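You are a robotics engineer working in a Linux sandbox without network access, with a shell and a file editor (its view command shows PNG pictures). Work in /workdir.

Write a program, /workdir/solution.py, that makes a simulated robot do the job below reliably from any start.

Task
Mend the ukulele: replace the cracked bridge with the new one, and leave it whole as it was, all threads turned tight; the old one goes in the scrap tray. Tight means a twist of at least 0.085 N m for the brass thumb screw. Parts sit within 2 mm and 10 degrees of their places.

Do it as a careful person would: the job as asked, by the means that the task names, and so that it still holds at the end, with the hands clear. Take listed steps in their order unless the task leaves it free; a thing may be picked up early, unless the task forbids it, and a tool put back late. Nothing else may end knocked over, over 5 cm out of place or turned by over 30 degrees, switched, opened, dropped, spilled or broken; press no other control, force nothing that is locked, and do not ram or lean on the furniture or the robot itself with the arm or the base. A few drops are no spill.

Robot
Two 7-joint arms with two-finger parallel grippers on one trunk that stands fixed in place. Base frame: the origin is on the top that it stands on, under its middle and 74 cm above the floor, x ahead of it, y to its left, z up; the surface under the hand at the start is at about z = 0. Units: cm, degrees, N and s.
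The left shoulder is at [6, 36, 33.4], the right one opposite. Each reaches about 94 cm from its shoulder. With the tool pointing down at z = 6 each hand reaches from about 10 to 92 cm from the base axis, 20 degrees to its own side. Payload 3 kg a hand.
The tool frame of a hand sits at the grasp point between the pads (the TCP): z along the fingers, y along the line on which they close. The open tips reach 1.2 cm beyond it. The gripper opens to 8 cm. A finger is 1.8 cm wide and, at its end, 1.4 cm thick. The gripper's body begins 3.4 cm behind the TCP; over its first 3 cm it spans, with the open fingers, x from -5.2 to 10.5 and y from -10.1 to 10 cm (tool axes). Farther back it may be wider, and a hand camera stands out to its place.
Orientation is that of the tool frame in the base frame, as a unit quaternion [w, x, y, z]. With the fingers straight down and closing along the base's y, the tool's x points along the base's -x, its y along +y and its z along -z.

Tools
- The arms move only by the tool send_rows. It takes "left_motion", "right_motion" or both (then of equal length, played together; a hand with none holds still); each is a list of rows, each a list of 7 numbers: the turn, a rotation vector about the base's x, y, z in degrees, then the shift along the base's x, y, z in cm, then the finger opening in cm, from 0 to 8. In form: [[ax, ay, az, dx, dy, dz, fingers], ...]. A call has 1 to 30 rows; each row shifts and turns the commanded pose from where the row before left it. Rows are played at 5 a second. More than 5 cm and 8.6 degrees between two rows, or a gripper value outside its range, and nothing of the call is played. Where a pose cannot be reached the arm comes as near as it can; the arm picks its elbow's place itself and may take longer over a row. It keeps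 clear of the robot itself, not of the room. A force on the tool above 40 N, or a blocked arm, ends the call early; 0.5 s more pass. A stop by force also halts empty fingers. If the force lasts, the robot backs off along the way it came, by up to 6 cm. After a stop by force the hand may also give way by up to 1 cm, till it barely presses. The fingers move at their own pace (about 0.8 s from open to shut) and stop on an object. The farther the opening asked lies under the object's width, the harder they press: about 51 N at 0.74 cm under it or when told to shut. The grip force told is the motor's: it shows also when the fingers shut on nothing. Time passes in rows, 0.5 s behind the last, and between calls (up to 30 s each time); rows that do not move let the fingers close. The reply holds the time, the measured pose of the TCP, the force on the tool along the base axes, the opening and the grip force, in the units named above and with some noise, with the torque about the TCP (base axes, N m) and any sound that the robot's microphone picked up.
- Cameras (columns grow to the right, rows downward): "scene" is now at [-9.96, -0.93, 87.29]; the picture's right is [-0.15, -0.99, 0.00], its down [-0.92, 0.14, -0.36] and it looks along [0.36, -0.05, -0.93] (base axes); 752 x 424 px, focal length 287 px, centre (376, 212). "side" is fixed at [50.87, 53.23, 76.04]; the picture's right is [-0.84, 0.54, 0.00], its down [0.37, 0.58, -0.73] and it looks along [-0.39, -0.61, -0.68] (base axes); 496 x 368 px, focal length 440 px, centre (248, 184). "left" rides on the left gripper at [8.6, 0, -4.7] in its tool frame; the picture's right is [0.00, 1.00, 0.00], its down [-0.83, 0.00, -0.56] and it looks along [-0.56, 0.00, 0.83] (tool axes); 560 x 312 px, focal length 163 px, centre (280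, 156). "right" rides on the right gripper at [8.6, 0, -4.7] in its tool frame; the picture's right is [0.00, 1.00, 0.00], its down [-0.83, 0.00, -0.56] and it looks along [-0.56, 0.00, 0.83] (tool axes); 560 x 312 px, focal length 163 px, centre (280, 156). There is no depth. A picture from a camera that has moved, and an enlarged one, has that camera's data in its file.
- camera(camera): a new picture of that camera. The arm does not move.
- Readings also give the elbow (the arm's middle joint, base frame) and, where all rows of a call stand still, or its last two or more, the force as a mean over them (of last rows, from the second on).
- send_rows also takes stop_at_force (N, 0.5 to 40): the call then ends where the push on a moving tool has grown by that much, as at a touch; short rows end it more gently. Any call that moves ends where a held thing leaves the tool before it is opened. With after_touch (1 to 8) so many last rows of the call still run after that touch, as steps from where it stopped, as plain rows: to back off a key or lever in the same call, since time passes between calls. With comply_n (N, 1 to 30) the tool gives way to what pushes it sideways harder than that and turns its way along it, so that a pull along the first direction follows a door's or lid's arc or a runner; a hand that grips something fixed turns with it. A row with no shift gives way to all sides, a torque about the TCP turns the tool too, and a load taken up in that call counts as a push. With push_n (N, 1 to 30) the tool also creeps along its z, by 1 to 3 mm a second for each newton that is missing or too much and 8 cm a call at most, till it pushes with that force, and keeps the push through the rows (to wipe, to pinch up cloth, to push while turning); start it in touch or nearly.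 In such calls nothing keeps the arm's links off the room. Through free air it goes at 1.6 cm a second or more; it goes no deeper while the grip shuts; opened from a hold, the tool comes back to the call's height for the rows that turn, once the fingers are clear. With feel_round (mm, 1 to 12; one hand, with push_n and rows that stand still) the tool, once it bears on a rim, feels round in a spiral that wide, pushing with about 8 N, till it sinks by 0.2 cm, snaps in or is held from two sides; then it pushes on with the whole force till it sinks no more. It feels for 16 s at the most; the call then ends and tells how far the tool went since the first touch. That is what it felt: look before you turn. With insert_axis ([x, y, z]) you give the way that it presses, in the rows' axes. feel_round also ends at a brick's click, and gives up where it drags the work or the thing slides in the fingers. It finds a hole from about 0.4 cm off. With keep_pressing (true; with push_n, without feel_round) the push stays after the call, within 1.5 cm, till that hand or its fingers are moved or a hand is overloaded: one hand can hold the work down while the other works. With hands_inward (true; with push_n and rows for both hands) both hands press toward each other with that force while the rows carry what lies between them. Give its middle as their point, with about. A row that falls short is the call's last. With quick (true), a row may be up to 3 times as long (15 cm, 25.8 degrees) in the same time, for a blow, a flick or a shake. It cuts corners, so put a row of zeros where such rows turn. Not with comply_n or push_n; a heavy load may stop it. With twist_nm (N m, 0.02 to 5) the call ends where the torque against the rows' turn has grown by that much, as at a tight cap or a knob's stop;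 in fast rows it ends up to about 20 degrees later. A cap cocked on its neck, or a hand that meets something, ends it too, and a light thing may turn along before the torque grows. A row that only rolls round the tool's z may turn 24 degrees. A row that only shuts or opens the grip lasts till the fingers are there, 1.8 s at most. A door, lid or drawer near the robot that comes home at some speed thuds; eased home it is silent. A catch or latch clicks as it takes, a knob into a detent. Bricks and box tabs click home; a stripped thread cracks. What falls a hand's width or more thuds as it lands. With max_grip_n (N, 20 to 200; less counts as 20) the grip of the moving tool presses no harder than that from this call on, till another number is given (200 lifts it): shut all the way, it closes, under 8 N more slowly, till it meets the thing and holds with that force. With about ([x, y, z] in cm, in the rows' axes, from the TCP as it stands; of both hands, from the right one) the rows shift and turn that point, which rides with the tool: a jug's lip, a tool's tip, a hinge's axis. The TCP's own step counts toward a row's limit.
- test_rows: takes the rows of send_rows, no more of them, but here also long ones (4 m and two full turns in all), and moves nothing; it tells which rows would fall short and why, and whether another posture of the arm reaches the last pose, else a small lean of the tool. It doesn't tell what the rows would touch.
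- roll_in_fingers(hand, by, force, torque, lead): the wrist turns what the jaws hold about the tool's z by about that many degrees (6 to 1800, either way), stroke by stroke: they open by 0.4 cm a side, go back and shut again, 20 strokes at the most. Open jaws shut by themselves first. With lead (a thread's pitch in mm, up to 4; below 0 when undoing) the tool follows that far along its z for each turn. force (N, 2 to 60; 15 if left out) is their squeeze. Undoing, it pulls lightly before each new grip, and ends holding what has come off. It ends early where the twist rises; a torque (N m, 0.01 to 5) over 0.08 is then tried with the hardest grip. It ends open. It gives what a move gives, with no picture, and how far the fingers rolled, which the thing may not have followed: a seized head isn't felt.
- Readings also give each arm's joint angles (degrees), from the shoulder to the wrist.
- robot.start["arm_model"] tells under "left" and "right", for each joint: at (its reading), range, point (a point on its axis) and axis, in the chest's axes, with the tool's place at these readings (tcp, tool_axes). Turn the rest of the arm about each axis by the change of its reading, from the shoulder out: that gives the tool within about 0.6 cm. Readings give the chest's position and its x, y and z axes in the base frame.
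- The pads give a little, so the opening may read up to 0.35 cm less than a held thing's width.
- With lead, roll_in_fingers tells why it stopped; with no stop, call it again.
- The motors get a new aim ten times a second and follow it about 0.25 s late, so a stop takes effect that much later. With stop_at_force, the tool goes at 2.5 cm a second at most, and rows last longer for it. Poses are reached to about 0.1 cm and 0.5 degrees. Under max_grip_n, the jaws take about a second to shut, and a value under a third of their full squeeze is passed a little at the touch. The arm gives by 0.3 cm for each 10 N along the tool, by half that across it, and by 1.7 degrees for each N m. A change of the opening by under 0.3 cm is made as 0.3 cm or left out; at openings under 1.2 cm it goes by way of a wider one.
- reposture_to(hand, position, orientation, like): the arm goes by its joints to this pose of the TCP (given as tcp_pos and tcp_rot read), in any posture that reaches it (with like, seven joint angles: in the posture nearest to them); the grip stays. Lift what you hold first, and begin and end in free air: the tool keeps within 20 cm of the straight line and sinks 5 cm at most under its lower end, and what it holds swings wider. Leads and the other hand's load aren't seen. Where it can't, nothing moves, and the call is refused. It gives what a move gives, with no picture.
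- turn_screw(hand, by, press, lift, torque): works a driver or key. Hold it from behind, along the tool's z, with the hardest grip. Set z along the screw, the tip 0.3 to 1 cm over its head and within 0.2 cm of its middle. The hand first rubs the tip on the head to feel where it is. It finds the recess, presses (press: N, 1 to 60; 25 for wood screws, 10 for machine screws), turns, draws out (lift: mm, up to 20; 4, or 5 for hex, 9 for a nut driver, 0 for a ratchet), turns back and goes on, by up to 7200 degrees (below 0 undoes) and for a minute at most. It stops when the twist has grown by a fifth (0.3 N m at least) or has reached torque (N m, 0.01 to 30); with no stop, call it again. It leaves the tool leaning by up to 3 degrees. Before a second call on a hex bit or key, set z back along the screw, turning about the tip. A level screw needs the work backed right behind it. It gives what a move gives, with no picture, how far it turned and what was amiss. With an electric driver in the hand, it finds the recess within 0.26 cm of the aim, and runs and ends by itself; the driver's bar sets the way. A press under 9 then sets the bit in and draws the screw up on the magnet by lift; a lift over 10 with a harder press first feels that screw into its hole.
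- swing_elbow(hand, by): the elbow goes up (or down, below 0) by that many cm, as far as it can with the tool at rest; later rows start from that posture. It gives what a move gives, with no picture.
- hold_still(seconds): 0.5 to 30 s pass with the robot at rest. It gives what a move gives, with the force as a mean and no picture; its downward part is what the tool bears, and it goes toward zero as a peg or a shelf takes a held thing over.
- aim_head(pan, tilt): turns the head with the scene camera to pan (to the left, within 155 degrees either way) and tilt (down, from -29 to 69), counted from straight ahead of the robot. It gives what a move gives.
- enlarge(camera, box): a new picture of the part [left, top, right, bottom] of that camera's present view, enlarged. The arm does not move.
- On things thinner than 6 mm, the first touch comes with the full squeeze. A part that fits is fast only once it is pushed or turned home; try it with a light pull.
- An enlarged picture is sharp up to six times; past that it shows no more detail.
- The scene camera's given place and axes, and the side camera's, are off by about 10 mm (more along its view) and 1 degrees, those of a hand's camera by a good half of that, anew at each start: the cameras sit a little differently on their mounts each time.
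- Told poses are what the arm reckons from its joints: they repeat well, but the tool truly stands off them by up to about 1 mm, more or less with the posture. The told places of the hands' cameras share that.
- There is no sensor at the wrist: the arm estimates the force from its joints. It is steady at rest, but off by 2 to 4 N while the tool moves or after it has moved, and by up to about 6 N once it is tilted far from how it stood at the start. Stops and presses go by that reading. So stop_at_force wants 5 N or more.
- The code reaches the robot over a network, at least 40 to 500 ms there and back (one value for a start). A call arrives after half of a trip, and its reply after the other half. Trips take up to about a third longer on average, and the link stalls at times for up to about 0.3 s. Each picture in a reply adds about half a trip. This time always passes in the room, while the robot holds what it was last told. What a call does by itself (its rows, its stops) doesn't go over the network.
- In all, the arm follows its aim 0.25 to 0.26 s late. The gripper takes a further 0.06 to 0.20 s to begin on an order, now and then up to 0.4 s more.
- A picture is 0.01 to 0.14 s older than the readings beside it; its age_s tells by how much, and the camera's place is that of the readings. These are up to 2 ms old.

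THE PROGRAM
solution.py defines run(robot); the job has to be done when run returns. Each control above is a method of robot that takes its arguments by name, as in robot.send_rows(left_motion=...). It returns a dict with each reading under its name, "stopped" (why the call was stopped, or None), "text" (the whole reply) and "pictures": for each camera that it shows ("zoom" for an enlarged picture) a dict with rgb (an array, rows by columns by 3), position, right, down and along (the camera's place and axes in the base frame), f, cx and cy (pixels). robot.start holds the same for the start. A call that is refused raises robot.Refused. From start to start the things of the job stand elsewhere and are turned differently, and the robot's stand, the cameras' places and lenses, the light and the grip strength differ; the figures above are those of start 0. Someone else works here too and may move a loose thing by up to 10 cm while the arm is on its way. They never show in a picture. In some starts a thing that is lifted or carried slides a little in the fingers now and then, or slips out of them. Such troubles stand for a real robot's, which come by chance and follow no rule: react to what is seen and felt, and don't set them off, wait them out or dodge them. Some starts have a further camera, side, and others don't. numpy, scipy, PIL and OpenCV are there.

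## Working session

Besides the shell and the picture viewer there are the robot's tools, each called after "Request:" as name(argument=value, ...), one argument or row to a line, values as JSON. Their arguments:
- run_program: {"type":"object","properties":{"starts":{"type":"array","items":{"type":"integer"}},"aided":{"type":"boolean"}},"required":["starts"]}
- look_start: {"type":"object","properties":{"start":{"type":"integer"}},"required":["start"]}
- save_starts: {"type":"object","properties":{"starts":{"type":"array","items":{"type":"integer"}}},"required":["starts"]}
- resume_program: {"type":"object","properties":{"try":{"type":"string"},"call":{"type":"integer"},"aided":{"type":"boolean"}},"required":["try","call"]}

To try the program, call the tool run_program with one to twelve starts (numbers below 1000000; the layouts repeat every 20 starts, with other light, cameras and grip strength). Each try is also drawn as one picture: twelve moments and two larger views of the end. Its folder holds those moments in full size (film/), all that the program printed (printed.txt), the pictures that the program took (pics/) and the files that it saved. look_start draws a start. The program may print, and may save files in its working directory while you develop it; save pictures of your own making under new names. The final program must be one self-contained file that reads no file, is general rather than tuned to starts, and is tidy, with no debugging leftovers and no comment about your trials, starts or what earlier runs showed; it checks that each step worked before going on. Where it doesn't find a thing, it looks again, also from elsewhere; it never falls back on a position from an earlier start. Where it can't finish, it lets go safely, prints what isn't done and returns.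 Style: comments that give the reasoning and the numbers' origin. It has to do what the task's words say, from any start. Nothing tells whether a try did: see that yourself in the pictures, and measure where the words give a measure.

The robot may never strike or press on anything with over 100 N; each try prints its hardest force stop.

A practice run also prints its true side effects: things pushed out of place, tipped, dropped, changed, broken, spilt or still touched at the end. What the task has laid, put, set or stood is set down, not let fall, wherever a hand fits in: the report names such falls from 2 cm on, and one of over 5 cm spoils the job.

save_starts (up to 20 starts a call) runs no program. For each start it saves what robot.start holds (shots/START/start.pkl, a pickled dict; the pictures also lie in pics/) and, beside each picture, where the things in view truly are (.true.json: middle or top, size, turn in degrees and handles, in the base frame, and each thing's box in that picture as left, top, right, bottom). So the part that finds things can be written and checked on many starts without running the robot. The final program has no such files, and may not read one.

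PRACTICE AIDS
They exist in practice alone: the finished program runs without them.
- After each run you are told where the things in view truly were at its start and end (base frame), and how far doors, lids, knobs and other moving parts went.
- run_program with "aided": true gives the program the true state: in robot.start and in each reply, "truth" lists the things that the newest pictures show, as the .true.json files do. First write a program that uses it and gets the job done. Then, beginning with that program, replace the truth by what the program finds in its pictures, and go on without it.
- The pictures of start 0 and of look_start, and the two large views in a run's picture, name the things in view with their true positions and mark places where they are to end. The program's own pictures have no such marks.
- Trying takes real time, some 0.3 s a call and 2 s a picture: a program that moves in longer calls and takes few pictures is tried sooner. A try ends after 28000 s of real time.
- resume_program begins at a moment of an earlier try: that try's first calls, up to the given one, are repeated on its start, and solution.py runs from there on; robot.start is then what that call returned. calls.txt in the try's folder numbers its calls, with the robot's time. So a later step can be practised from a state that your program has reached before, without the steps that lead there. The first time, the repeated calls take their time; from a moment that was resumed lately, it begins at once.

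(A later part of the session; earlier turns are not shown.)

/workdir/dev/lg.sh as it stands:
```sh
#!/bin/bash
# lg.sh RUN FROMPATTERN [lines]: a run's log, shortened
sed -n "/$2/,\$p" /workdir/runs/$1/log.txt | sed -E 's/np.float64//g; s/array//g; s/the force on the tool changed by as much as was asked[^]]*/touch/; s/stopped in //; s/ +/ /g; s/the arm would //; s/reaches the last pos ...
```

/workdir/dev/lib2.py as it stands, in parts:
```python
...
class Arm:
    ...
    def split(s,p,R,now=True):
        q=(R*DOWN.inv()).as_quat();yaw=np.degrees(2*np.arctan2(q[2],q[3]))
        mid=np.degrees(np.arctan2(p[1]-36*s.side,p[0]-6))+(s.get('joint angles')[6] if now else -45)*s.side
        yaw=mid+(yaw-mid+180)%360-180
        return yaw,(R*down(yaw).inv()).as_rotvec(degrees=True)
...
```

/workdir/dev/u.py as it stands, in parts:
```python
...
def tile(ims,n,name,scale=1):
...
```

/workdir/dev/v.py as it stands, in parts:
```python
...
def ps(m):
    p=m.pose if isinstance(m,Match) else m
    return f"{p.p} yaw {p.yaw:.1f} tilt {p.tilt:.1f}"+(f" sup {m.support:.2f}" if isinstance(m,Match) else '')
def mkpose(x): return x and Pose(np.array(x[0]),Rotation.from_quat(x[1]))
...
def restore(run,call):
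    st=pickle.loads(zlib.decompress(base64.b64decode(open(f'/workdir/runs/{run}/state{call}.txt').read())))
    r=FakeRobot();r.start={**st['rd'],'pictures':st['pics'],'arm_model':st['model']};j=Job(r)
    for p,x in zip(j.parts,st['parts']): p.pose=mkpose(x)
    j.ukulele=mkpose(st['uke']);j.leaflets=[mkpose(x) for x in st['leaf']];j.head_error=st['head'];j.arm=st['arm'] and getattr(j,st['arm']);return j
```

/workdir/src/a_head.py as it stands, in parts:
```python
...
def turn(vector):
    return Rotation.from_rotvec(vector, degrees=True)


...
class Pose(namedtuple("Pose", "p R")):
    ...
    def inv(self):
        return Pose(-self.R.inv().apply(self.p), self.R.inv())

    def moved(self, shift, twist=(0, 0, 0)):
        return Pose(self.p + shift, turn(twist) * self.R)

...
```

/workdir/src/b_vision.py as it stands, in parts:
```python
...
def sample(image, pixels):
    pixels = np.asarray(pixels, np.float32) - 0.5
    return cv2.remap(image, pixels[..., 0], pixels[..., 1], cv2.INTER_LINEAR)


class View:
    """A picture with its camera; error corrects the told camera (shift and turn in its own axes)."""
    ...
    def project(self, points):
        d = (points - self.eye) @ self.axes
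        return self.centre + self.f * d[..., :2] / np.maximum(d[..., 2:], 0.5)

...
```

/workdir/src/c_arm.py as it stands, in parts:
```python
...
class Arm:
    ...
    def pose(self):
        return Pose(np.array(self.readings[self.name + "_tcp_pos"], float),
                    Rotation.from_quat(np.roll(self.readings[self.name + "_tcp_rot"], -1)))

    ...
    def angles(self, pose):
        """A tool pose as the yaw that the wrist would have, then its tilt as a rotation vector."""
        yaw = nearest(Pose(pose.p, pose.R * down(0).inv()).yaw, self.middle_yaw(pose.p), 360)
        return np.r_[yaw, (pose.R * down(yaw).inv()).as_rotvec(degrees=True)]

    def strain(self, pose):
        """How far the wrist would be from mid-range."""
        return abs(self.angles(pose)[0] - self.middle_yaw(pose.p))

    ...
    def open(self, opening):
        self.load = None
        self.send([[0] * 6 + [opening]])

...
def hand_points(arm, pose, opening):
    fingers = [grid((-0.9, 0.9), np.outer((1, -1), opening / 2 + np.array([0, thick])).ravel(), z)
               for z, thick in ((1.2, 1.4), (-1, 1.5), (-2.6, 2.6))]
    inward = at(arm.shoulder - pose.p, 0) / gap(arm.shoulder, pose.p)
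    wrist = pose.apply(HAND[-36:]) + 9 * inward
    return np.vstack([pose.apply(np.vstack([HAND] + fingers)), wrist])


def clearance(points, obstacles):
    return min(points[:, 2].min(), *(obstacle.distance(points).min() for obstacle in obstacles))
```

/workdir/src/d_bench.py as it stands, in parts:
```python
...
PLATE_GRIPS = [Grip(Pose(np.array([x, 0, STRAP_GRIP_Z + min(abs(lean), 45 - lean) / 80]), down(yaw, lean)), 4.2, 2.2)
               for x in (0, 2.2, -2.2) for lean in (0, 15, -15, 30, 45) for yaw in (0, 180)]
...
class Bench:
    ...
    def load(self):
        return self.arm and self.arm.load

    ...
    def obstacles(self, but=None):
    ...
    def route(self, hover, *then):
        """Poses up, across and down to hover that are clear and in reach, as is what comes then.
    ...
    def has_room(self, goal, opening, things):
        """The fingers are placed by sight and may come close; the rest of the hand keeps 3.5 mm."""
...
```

```bash
cd /workdir && dev/lg.sh 025_start78 "STEP put the cover plate on" 45; echo; dev/lg.sh 025_start79 "STEP put the cover plate on" 40
```

```text
573#214 #### STEP put the cover plate on
576#215 == pick cover plate cpu87
580#217 approach (0, 'right', ([11.07, 17.53, 7.33]), ([115., 0., -0., 0.]), [67, 25, 16, 129, -16, 27, -19])
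580#218 m084_PLATE r 1.5 ly [ 9.49 19.01 0.8 ] y-67.3 t0.0 s0.14
583#219 == find cover plate cpu88
583#221 m085_PLATE r 1.0 ly [ 2.75 16.16 0.8 ] y-67.4 t0.0 s0.93 ([2.6, 16.2, 1.1], -158.0, 0)
588#223 approach (1, 'right', ([ 2.76, 16.11, 7.48]), ([113., 14., 6., 0.]), [45, 31, 39, 136, -56, 12, 20])
588#224 m086_PLATE r 1.5 ly [ 2.69 16.16 0.8 ] y-67.3 t0.0 s0.87 ([2.6, 16.2, 1.1], -158.0, 0)
592#226 m087_PLATE r 0.4 ly [ 2.66 16.18 0.8 ] y-67.2 t0.0 s0.81 ([2.6, 16.2, 1.1], -158.0, 0)
598#228 shut (([ 2.62, 16.24, 2.53]), 2.13, 37.8)
600#230 ! send_rows ['row 4 (right hand): the held thing left the tool; the commanded pose is now the measured one'] [3.92, 15.24, 12.92] [-0.1, 0.2, 0.8] 0.0
600#230 XXXX Failed('the cover plate has slipped out of the fingers') ['put_on_plate', 'approach', 'move', 'send', 'call']
601#231 == pick cover plate cpu89
604#233 approach (1, 'right', ([ 3.97, 15.16, 17.9 ]), ([116., 13., 6., -0.]), [12, 21, 75, 142, -36, 24, -1])
604#234 m088_PLATE r 1.5 ly [-0.3 11.2 11.19] y-64.2 t1.0 s0.20 ([2.1, 15.8, 1.1], -158.0, 0)
607#235 == find cover plate cpu90
607#237 m089_PLATE r 1.0 ly [ 2.31 15.82 0.8 ] y-67.6 t0.0 s0.95 ([2.1, 15.8, 1.1], -158.0, 0)
612#239 approach (1, 'right', ([ 2.26, 15.82, 7.45]), ([113., 14., 6., 0.]), [45, 31, 39, 136, -58, 12, 21])
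612#240 m090_PLATE r 1.5 ly [ 2.26 15.84 0.8 ] y-67.4 t0.0 s0.96 ([2.1, 15.8, 1.1], -158.0, 0)
616#242 m091_PLATE r 0.4 ly [ 2.24 15.83 0.8 ] y-67.3 t0.0 s0.76 ([2.1, 15.8, 1.1], -158.0, 0)
621#244 shut (([ 2.14, 15.79, 2.43]), 2.16, 37.1)
626#246 approach (0, 'right', ([27. , -2.16, 11.45]), ([181., -0., 16., -0.]), [-35, 48, 80, 147, -51, 50, -92])
626#247 m092_PLATE r 1.0 free [26.96 -2.14 9.75] y0.7 t0.4 s0.85 ([27.0, -2.1, 10.2], -89.0, 0)
626#247 measure_load (([ 0.42, -0.02, 1.64]), ([ 0.3 , 0.4 , -0.01]))
633#251 line_up [-0.03 -0.02 0.86]
636#252 ! send_rows ['row 13 (right hand): touch] [26.96, -1.98, 7.86] [-0.9, -0.7, 2.1] 2.16
636#252 set_down ((-0.14), '[26.94 -1.97 6.16] y0.8 t0.2')
640#255 m093_PLATE r 0.6 free [26.94 -1.97 6.18] y0.8 t0.1 s0.98 ([26.9, -1.9, 6.6], -89.0, 0)
640#255 #### STEP put the neck screw in
640#255 == pick thumb screw cpu93
646#257 approach (0, 'right', ([21.05, 14.67, 8.04]), ([90., -0., -0., -0.]), [23, 34, 48, 128, -45, 36, 14])
646#258 m094_HEAD r 1.5 ly [21.06 14.48 1.6 ] y-10.1 t0.0 s0.84 ([21.0, 14.5, 1.6], 118.0, 0)
649#260 m095_HEAD r 0.4 ly [21.03 14.45 1.6 ] y-4.0 t0.0 s0.86 ([21.0, 14.5, 1.6], 118.0, 0)
654#262 shut (([20.98, 14.45, 2.98]), 1.27, 28.0)
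660#265 approach (0, 'right', ([27.11, -9.35, 10.23]), ([90., -0., 0., 0.]), [-54, 14, 96, 164, -40, 22, -10])
662#267 m096_SCREW r 1.0 free [27. -9.1 8.15] y-0.5 t0.4 s0.80 ([27.0, -9.1, 8.2], 122.0, 0)
662#267 measure_load (([0.02, 0.06, 1.38]), ([-0.15, 0.01, -3.67]))
662#268 m097_EAR_HOLE r 0.5 ly [27.02 -9.32 6.3 ] y-178.4 t0.0 s0.81
662#268 thread [-0.1 -0.05 0. ]
666#270 line_up [-0.02 0.01 1.02]
669#271 ! send_rows ['row 12 (right hand): touch] [26.98, -9.36, 8.15] [-0.4, -0.2, -4.1] 1.27
669#271 set_down ((-0.05), '[26.92 -9.38 6.77] y3.5 t0.2')
672#273 #### STEP start the neck screw
673#275 m098_HEAD r 0.8 lev [26.93 -9.27 6.76] y-0.0 t0.0 s0.79 ([26.9, -9.3, 6.7], 51.0, 0)
673#275 screw_height 0.464

567#218 #### STEP put the cover plate on
569#219 == pick cover plate cpu95
573#221 approach (0, 'right', ([ 5.97, 16.44, 7.36]), ([114., 0., -0., 0.]), [63, 25, 24, 131, -23, 27, -8])
573#222 m084_PLATE r 1.5 ly [ 1.36 12.98 0.8 ] y-61.9 t0.0 s0.30
576#223 == find cover plate cpu95
576#225 m085_PLATE r 1.0 ly [-1.35 11.41 0.8 ] y-65.9 t0.0 s0.97 ([-1.4, 11.4, 1.1], -155.0, 0)
576#226 short: short: row 8, 9 (row 8: meet the robot's body; short by 1.9 cm and 0.0 degrees; no clear posture reaches the last 
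585#228 approach (1, 'right', ([-2.3 , 13.3 , 7.44]), ([294., 14., 6., 0.]), [27, 47, 62, 137, -86, 30, -138])
585#229 m086_PLATE r 1.5 ly [-1.37 11.3 0.8 ] y-66.0 t0.0 s0.90 ([-1.4, 11.4, 1.1], -155.0, 0)
589#231 m087_PLATE r 0.4 ly [-1.35 11.31 0.8 ] y-66.0 t0.0 s0.85 ([-1.4, 11.4, 1.1], -155.0, 0)
594#233 shut (([-2.22, 13.3 , 2.39]), 2.16, 42.6)
598#234 ! REFUSED reposture_to it found no way there; nothing moved
598#234 ! REFUSED reposture_to it found no way there; nothing moved
598#234 ! REFUSED reposture_to it found no way there; nothing moved
598#234 XXXX Refused('it found no way there; nothing moved') ['put_on_plate', 'approach', 'withdraw', 'take_posture', 'take_posture', 'take_posture', 'call', 'call', '_an
611#238 approach (0, 'right', ([19.86, -2.05, 11.32]), ([-1., -0., 15., -0.]), [51, 0, 14, 157, 26, 32, 43])
611#239 m088_PLATE r 1.0 free [21.72 -2.15 9.25] y-1.3 t11.2 s0.85 ([21.8, -2.0, 9.5], -91.0, 11)
611#239 measure_load (([-2.35, -0.06, 1.54]), ([-0.24, 11.43, 0.5 ]))
619#244 line_up [ 0.03 -0.01 0.78]
622#245 ! send_rows ['row 10 (right hand): touch] [19.77, -1.98, 8.0] [0.4, 0.0, 0.5] 2.16
622#245 set_down ((0.02), '[22.02 -2.05 6.32] y-0.6 t0.2')
626#248 m089_PLATE r 0.6 free [22.02 -2.04 6.3 ] y-0.6 t0.1 s0.94 ([22.0, -1.9, 6.6], -90.0, 0)
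626#248 #### STEP put the neck screw in
626#248 == pick thumb screw cpu101
630#250 approach (0, 'right', ([16.08, 14.58, 8.03]), ([90., -0., -0., 0.]), [57, 22, 20, 133, -18, 27, 2])
630#251 m090_HEAD r 1.5 ly [16.06 14.51 1.6 ] y9.9 t0.0 s0.86 ([16.1, 14.6, 1.6], 160.0, 0)
634#253 m091_HEAD r 0.4 ly [16.06 14.5 1.6 ] y7.9 t0.0 s0.87 ([16.1, 14.6, 1.6], 160.0, 0)
639#255 shut (([16.03, 14.51, 2.97]), 1.27, 28.6)
644#258 approach (0, 'right', ([21.86, -9.32, 10.26]), ([90., 0., -0., -0.]), [41, -8, 22, 172, 11, 15, -38])
646#260 m092_SCREW r 1.0 free [21.95 -9.31 8.17] y0.4 t0.4 s0.90 ([22.0, -9.2, 8.1], 153.0, 0)
646#260 measure_load (([ 0. , -0.02, 1.37]), ([ 0.25, -0.06, 0.69]))
646#261 m093_EAR_HOLE r 0.5 ly [21.98 -9.26 6.3 ] y179.7 t0.0 s0.82
646#261 thread [ 0.02 -0.07 0. ]
652#265 line_up [ 0.03 -0.01 0.78]
655#266 ! send_rows ['row 10 (right hand): touch] [21.96, -9.34, 8.15] [-2.6, -1.6, 1.7] 1.27
655#266 set_down ((-0.04), '[21.97 -9.35 6.78] y-0.5 t0.1')
658#268 #### STEP start the neck screw
659#270 m094_HEAD r 0.8 lev [21.91 -9.39 6.83] y-0.0 t0.0 s0.82 ([22.0, -9.3, 6.7], 82.0, 0)
659#270 screw_height 0.534
714#281 m095_HEAD r 0.8 lev [21.87 -9.48 6.49] y-0.0 t0.0 s0.85 ([21.9, -9.4, 6.4], 104.0, 0)
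```

```bash
cd /workdir/dev && cat > t12.py <<'E'
from v import *
ims=[]
for run in sys.argv[1:]:
    f=sorted(glob.glob(f'/workdir/runs/{run}/o*.pkl'))[-1];d=pickle.load(open(f,'rb'))
    v=View(d['wide'],d['error'])
    xs=np.arange(75,-15,-.2);ys=np.arange(60,-55,-.2)
    G=np.stack(np.meshgrid(xs,ys,indexing='ij')+[np.zeros((len(xs),len(ys)))],-1) if isinstance(np.meshgrid(xs,ys),list) else np.stack(list(np.meshgrid(xs,ys,indexing='ij'))+[np.zeros((len(xs),len(ys)))],-1)
    im=sample(v.rgb,v.project(G)).copy()
    for x in range(0,80,10):
        for y in range(-50,60,10): cv2.circle(im,(int((60-y)*5),int((75-x)*5)),1,(0,0,255),-1)
    cv2.putText(im,run,(4,14),0,.45,(255,255,0));ims.append(im)
tile(ims,3,'t')
E
python3 t12.py 025_start62 025_start63 025_start69 025_start78 025_start79 025_start86
```

```text
(no output)
```

View /workdir/pics/t.png

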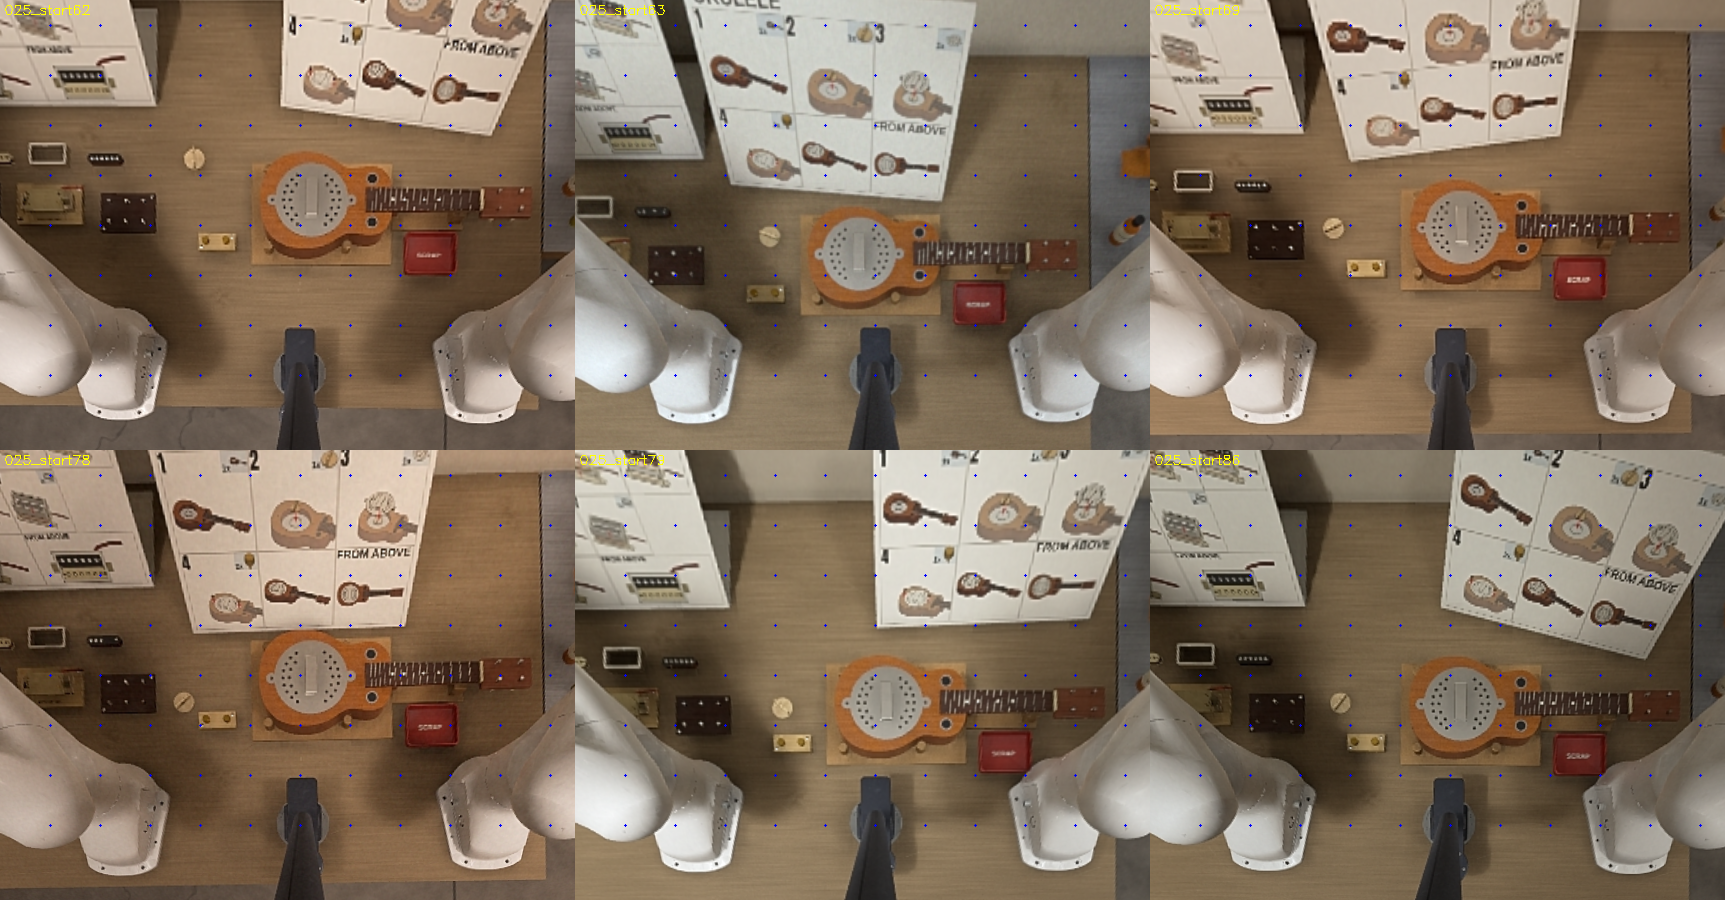

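```bash
cd /workdir/dev && cat > t13.py <<'E'
from v import *
j=restore('025_start69',285)
st=pickle.loads(zlib.decompress(base64.b64decode(open('/workdir/runs/025_start69/state285.txt').read())))
j.rests=[mkpose(x) for x in st['rests']]
arm=j.arm;print(arm.name,arm.pose.p,arm.opening,arm.width)
p=j.plate;print(ps(p.pose))
g=[g for g in PLATE_GRIPS if np.allclose(arm.angles(p.pose*g.pose),[118,13,7,0],atol=2) and np.linalg.norm((p.pose*g.pose).p-[8.28,19.88,2.47])<.5];print(g)
g=g[0];p.grip=g;arm.load=p
p.held=Pose(np.array([-2.96,.17,2.29]),turn([-.79,16.72,.62])*g.pose.R.inv())
for op in (0,2.17):
  arm.opening=op
  for r in j.rests[:4]:
    goal=r*p.held.inv();pts=hand_points(arm,goal,op);near=np.linalg.norm(pts-goal.p,axis=1)<4.5
    print(ps(r),goal.p,arm.angles(goal),arm.strain(goal),clearance(pts[near],j.obstacles()),clearance(pts[~near],j.obstacles()),j.has_room(goal,op,j.obstacles()),bool(j.route(goal.moved(3.5*Z),goal)))
E
python3 t13.py; sed -n 268,296p ../runs/025_start69/calls.txt
```

```text
right [31.98 -2.76 44.18] 2.17 2.17
[ 7.242 21.847  0.8  ] yaw -62.3 tilt 0.0
[Grip(pose=Pose(p=array([2.2  , 0.   , 1.688]), R=Rotation.from_matrix(array([[ 0.966, -0.   , -0.259],
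                            [-0.   , -1.   ,  0.   ],
                            [-0.259,  0.   , -0.966]]))), opening=4.2, width=2.2)]
[11.068 16.277  0.8  ] yaw -65.0 tilt 0.0 [12.804 12.981  1.195] [115.53   29.058  12.749   0.   ] 11.56196060865038 -0.3227810193590914 -1.8534335618257343 False True
[11.068 17.277  0.8  ] yaw -65.0 tilt 0.0 [12.804 13.981  1.195] [115.53   29.058  12.749   0.   ] 11.718240086328095 -0.3227810193590914 -1.5323537482361136 False True
[11.068 15.277  0.8  ] yaw -65.0 tilt 0.0 [12.804 11.981  1.195] [115.53   29.058  12.749   0.   ] 11.399292748166488 -0.3227810193590914 -2.040496429532671 False True
[11.068 14.277  0.8  ] yaw -65.0 tilt 0.0 [12.804 10.981  1.195] [115.53   29.058  12.749   0.   ] 11.229839406695561 -0.3227810193590914 -2.0823373292229084 False True
[11.068 16.277  0.8  ] yaw -65.0 tilt 0.0 [12.804 12.981  1.195] [115.53   29.058  12.749   0.   ] 11.56196060865038 -0.34110408178471374 -1.8534335618257343 False True
[11.068 17.277  0.8  ] yaw -65.0 tilt 0.0 [12.804 13.981  1.195] [115.53   29.058  12.749   0.   ] 11.718240086328095 -0.34110408178471374 -1.5323537482361136 False True
[11.068 15.277  0.8  ] yaw -65.0 tilt 0.0 [12.804 11.981  1.195] [115.53   29.058  12.749   0.   ] 11.399292748166488 -0.34110408178471374 -2.040496429532671 False True
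[11.068 14.277  0.8  ] yaw -65.0 tilt 0.0 [12.804 10.981  1.195] [115.53   29.058  12.749   0.   ] 11.229839406695561 -0.34110408178471374 -2.0823373292229084 False True
268 582.7 s send_rows
269 583.8 s send_rows
270 585.0 s send_rows
271 585.5 s test_rows
272 591.1 s send_rows
273 593.7 s reposture_to
274 594.1 s test_rows
275 596.1 s send_rows
276 597.1 s reposture_to
277 597.5 s test_rows
278 599.5 s send_rows
279 600.6 s reposture_to
280 601.1 s test_rows
281 603.1 s send_rows
282 604.2 s reposture_to
283 604.6 s test_rows
284 606.6 s send_rows
285 607.7 s reposture_to
286 608.1 s test_rows
287 610.1 s send_rows
288 611.2 s reposture_to
289 611.4 s test_rows
290 613.4 s send_rows
291 614.5 s reposture_to
292 614.6 s test_rows
293 616.6 s send_rows
294 617.7 s reposture_to
```

```bash
cd /workdir/dev && cat > slides.py <<'E'
import sys,glob,re,numpy as np
for pat in sys.argv[1:]:
  for r in sorted(glob.glob(f'/workdir/runs/{pat}*/log.txt')):
    step='';out=[];last=None;steps=0
    for l in open(r):
        if 'STEP' in l: step=l.split('STEP')[1].strip();last=None;steps+=1
        if 'measure_load' in l:
            v=np.array([float(x) for x in re.findall(r'-?\d+\.\d*',l.split('measure_load')[1])])
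            if (abs(v[0])>.25 or np.abs(v[3:5]).max()>5 or (('screw' in step and abs(v[2]-1.38)>.22) or ('plate' in step and abs(v[2]-1.5)>.25) or ('bridge' in step and abs(v[2]-1.85)>.25))) and last is None:
                last=v;out.append(f"{step[:28]} {v[[0,2]]} {v[4]:.0f}")
        if 'slipped' in l: out.append('DROP '+step)
        if '== find' in l: out.append('find '+l.split('find')[1][:10])
    print(r.split('/')[-2],steps,'|'.join(out))
E
python3 slides.py 015 016 017 018 023 025
```

```text
015_start20 0 
015_start23 0  [-0.37  1.44] -20
015_start28 0 
015_start31 0 
016_start20 0 
016_start23 0 
016_start31 0 
017_start20 4 
017_start23 11 seat the new bridge [-0.63  1.83] -0
017_start28 11 
017_start31 11 seat the new bridge [0.38 1.91] 0
017_start34 1 
017_start36 11 
018_start40 14 
018_start41 14 put the tail screw in the st [-0.09  1.76] 3
018_start42 14 
018_start44 14 
018_start45 14 seat the new bridge [-0.79  1.96] -0
018_start46 12 
018_start47 10 
018_start49 10 put the tail screw in the st [-0.07  1.74] -1
018_start50 14 
018_start52 14 take off the cover plate [-0.29  1.47] -26
018_start53 14 take off the cover plate [-0.06  1.55] -17
018_start54 14 
023_start43 8 
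023_start48 17 
023_start51 17 seat the new bridge [0.69 2.19] 2
023_start55 17 
023_start56 8 
023_start57 10 
023_start58 8 
023_start59 8 
023_start60 17 
023_start61 8 
023_start66 8 
023_start67 8 
025_start62 19 
025_start63 19 take off the cover plate [-0.27  1.58] -0|seat the new bridge [-0.63  1.91] -0|find  cover pla|put the cover plate on [-2.67  0.41] 0
025_start64 19 seat the new bridge [-0.68  1.84] 0
025_start65 19 seat the new bridge [-0.66  1.94] 0
025_start69 13 put the cover plate on [-1.72  1.24] 16
025_start75 19 put the cover plate on [0.46 1.65] -0
025_start76 19 
025_start77 19 put the cover plate on [0.42 1.74] 0
025_start78 19 find  cover pla|DROP put the cover plate on|find  cover pla|put the cover plate on [0.42 1.64] 0
025_start79 19 seat the new bridge [0.09 2.31] -3|find  cover pla|put the cover plate on [-2.35  1.54] 11
025_start86 19 seat the new bridge [0.1  2.12] -1
025_start87 19 
```

```bash
cd /workdir && dev/lg.sh 025_start63 "STEP put the cover plate on" 22; echo; for r in 86 87; do grep -E "STEP|set_down|thread " runs/025_start$r/log.txt | sed -E 's/np.float64//g; s/ +/ /g' | sed -n '/seat the new/,/start the tail/p' | cut -c1-120; done
```

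```text
554#216 #### STEP put the cover plate on
557#217 == pick cover plate cpu83
563#219 approach (0, 'right', ([ 4.99, 18.56, 7.48]), ([115., 13., 6., 0.]), [55, 29, 29, 134, -33, 9, -3])
563#220 m082_PLATE r 1.5 ly [ 3.14 22.31 0.8 ] y-65.3 t0.0 s0.18
566#221 == find cover plate cpu84
566#223 m083_PLATE r 1.0 ly [-2.05 15.03 0.8 ] y-66.1 t0.0 s0.98 ([-2.1, 15.0, 1.1], -156.0, 0)
566#224 short: short: row 8, 9 (row 8: meet the robot's body; short by 1.6 cm and 0.0 degrees; no clear posture reaches the last 
575#226 approach (2, 'right', ([-2.79, 17.06, 7.45]), ([294., 28., 12., -0.]), [40, 42, 46, 128, -116, 10, -108])
575#227 m084_PLATE r 1.5 ly [-2.06 15.08 0.8 ] y-66.1 t0.0 s0.81 ([-2.1, 15.0, 1.1], -156.0, 0)
578#229 m085_PLATE r 0.4 ly [-2.08 15.06 0.8 ] y-66.1 t0.0 s0.73 ([-2.1, 15.0, 1.1], -156.0, 0)
583#231 shut (([-2.95, 17.02, 2.49]), 2.18, 41.9)
590#233 approach (1, 'right', ([24.2 , 2.95, 11.49]), ([181., 0., -30., 0.]), [29, 8, 40, 150, -73, 34, -47])
590#234 m086_PLATE r 1.0 free [22.11 2.94 9.82] y-179.6 t0.5 s0.74 ([22.0, 2.9, 10.1], 90.0, 0)
590#234 measure_load (([-2.67, -0.01, 0.41]), ([-0.44, 0.01, -0.07]))
594#236 line_up [-0.01 0.01 1.07]
598#237 ! send_rows ['row 15 (right hand): touch] [24.11, 2.94, 7.96] [0.2, -0.6, 3.8] 2.18
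598#237 set_down ((-0.03), '[22.01 2.96 6.26] y180.0 t0.2')
602#240 m087_PLATE r 0.6 free [22.02 2.94 6.29] y-0.0 t0.2 s0.73 ([22.0, 3.0, 6.6], 90.0, 0)
602#240 #### STEP put the neck screw in
602#240 == pick thumb screw cpu87
608#242 approach (0, 'right', ([15.97, 19.56, 8.07]), ([90., -0., 0., -0.]), [43, 33, 36, 122, -33, 35, 12])
608#243 m088_HEAD r 1.5 ly [16.07 19.53 1.6 ] y10.0 t0.0 s0.84 ([16.0, 19.5, 1.6], 95.0, 0)

471#187 #### STEP seat the new bridge
508#210 set_down ((0.17), '[21.97 -1.98 5.17] y0.5 t0.4')
515#212 set_down ((0.16), '[22.06 -1.97 5.16] y0.6 t0.2')
526#222 set_down ((0.17), '[21.98 -1.96 5.17] y0.2 t0.3')
533#224 set_down ((0.16), '[22.09 -1.94 5.16] y0.4 t0.2')
544#234 set_down ((0.1), '[22.06 -1.94 5.1 ] y0.5 t0.3')
547#238 #### STEP put the cover plate on
571#252 set_down ((0.0), '[22.07 -1.96 6.3 ] y0.2 t0.2')
574#255 #### STEP put the neck screw in
592#268 thread [-0.1 -0.1 0. ]
599#273 set_down ((-0.06), '[21.98 -9.25 6.76] y17.9 t0.2')
601#275 #### STEP start the neck screw
654#287 #### STEP put the tail screw in
671#300 thread [-0. -0.1 0. ]
679#305 set_down ((-0.04), '[22. 5.33 6.78] y-1.8 t0.2')
681#307 #### STEP start the tail screw
519#193 #### STEP seat the new bridge
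564#216 set_down ((0.26), '[21.86 -1.96 5.26] y-0.3 t0.6')
571#218 set_down ((0.11), '[21.83 -2.04 5.11] y-0.2 t0.2')
584#228 set_down ((0.11), '[21.87 -1.96 5.11] y-0.4 t0.2')
592#230 set_down ((0.12), '[21.9 -1.97 5.12] y-0.8 t0.2')
605#240 set_down ((0.1), '[21.82 -2.03 5.1 ] y-0.3 t0.2')
612#242 set_down ((0.11), '[21.94 -2. 5.11] y-0.7 t0.4')
624#251 set_down ((0.09), '[21.89 -1.93 5.09] y-0.7 t0.1')
628#255 #### STEP put the cover plate on
658#271 set_down ((-0.0), '[21.9 -1.93 6.3 ] y-0.8 t0.1')
660#274 #### STEP put the neck screw in
681#287 thread [0.05 0.12 0. ]
690#292 set_down ((-0.02), '[21.97 -9.21 6.8 ] y-2.1 t0.0')
693#294 #### STEP start the neck screw
749#306 #### STEP put the tail screw in
768#319 thread [-0.05 0.05 0. ]
777#324 set_down ((-0.06), '[22. 5.36 6.76] y-0.3 t0.2')
780#326 #### STEP start the tail screw
```

```bash
cd /workdir && grep -h -E "bears_twist|STEP tighten" runs/025*/log.txt | awk '/STEP/{printf "\n"} /bears/{printf "%s ", $NF}' | sort | uniq -c; grep -l "left the" runs/*/log.txt; grep -B12 -A3 "left the" runs/015_start31/log.txt | sed -E 's/np.float64//g; s/array//g; s/ +/ /g' | cut -c1-200
```

```text
      1 
      1 False False False False True 
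      2 False False True 
      5 False True 
     14 True 
runs/015_start31/log.txt
runs/025_start78/log.txt
471#194 m082_BRIDGE r 1.0 ly [ 26.61 -16.51 0. ] y-89.5 t0.0 s0.32
471#195 m083_BRIDGE r 1.0 ly [22.47 20.19 0. ] y90.0 t0.0 s0.25
486#199 find_leaflets (['[ 48.31 -10.41 0. ] y-2.6 t0.0', '[58.37 54.44 0. ] y-0.6 t0.0'], [])
486#200 m085_BRIDGE r 1.0 ly [22.35 20.19 0. ] y89.8 t0.0 s0.24
486#201 m086_BRIDGE r 1.0 ly [16.42 10.79 0. ] y89.6 t0.0 s0.26
486#202 m087_BRIDGE r 1.0 ly [42.04 17.34 0. ] y40.5 t0.0 s0.78 ([42.0, 17.2, 0.8], 131.0, 0)
486#202 == pick new bridge cpu112
503#206 approach (None, 'right', ([31.98, -2.71, 44.26]), ([52., -0., 0., -0.]), [49, -25, 2, 128, 1, 77, -1])
518#213 approach (10, 'left', ([41.36, 18.14, 6.86]), ([-50., -9., -8., -0.]), [53, 13, -15, 154, 73, 6, -84])
518#214 m088_BRIDGE r 1.5 ly [42.1 17.14 0. ] y44.7 t0.0 s0.57 ([42.0, 17.2, 0.8], 131.0, 0)
520#216 m089_BRIDGE r 0.4 ly [42.17 17.11 0. ] y47.6 t0.0 s0.53 ([42.0, 17.2, 0.8], 131.0, 0)
524#218 shut (([42.16, 17.18, 1.97]), 3.6, 28.7)
525#220 ! send_rows ['stopped in row 4 (left hand): the held thing left the tool; the commanded pose is now the measured one'] [41.7, 16.73, 11.58] [-0.1, 0.0, -1.6] 1.22
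```

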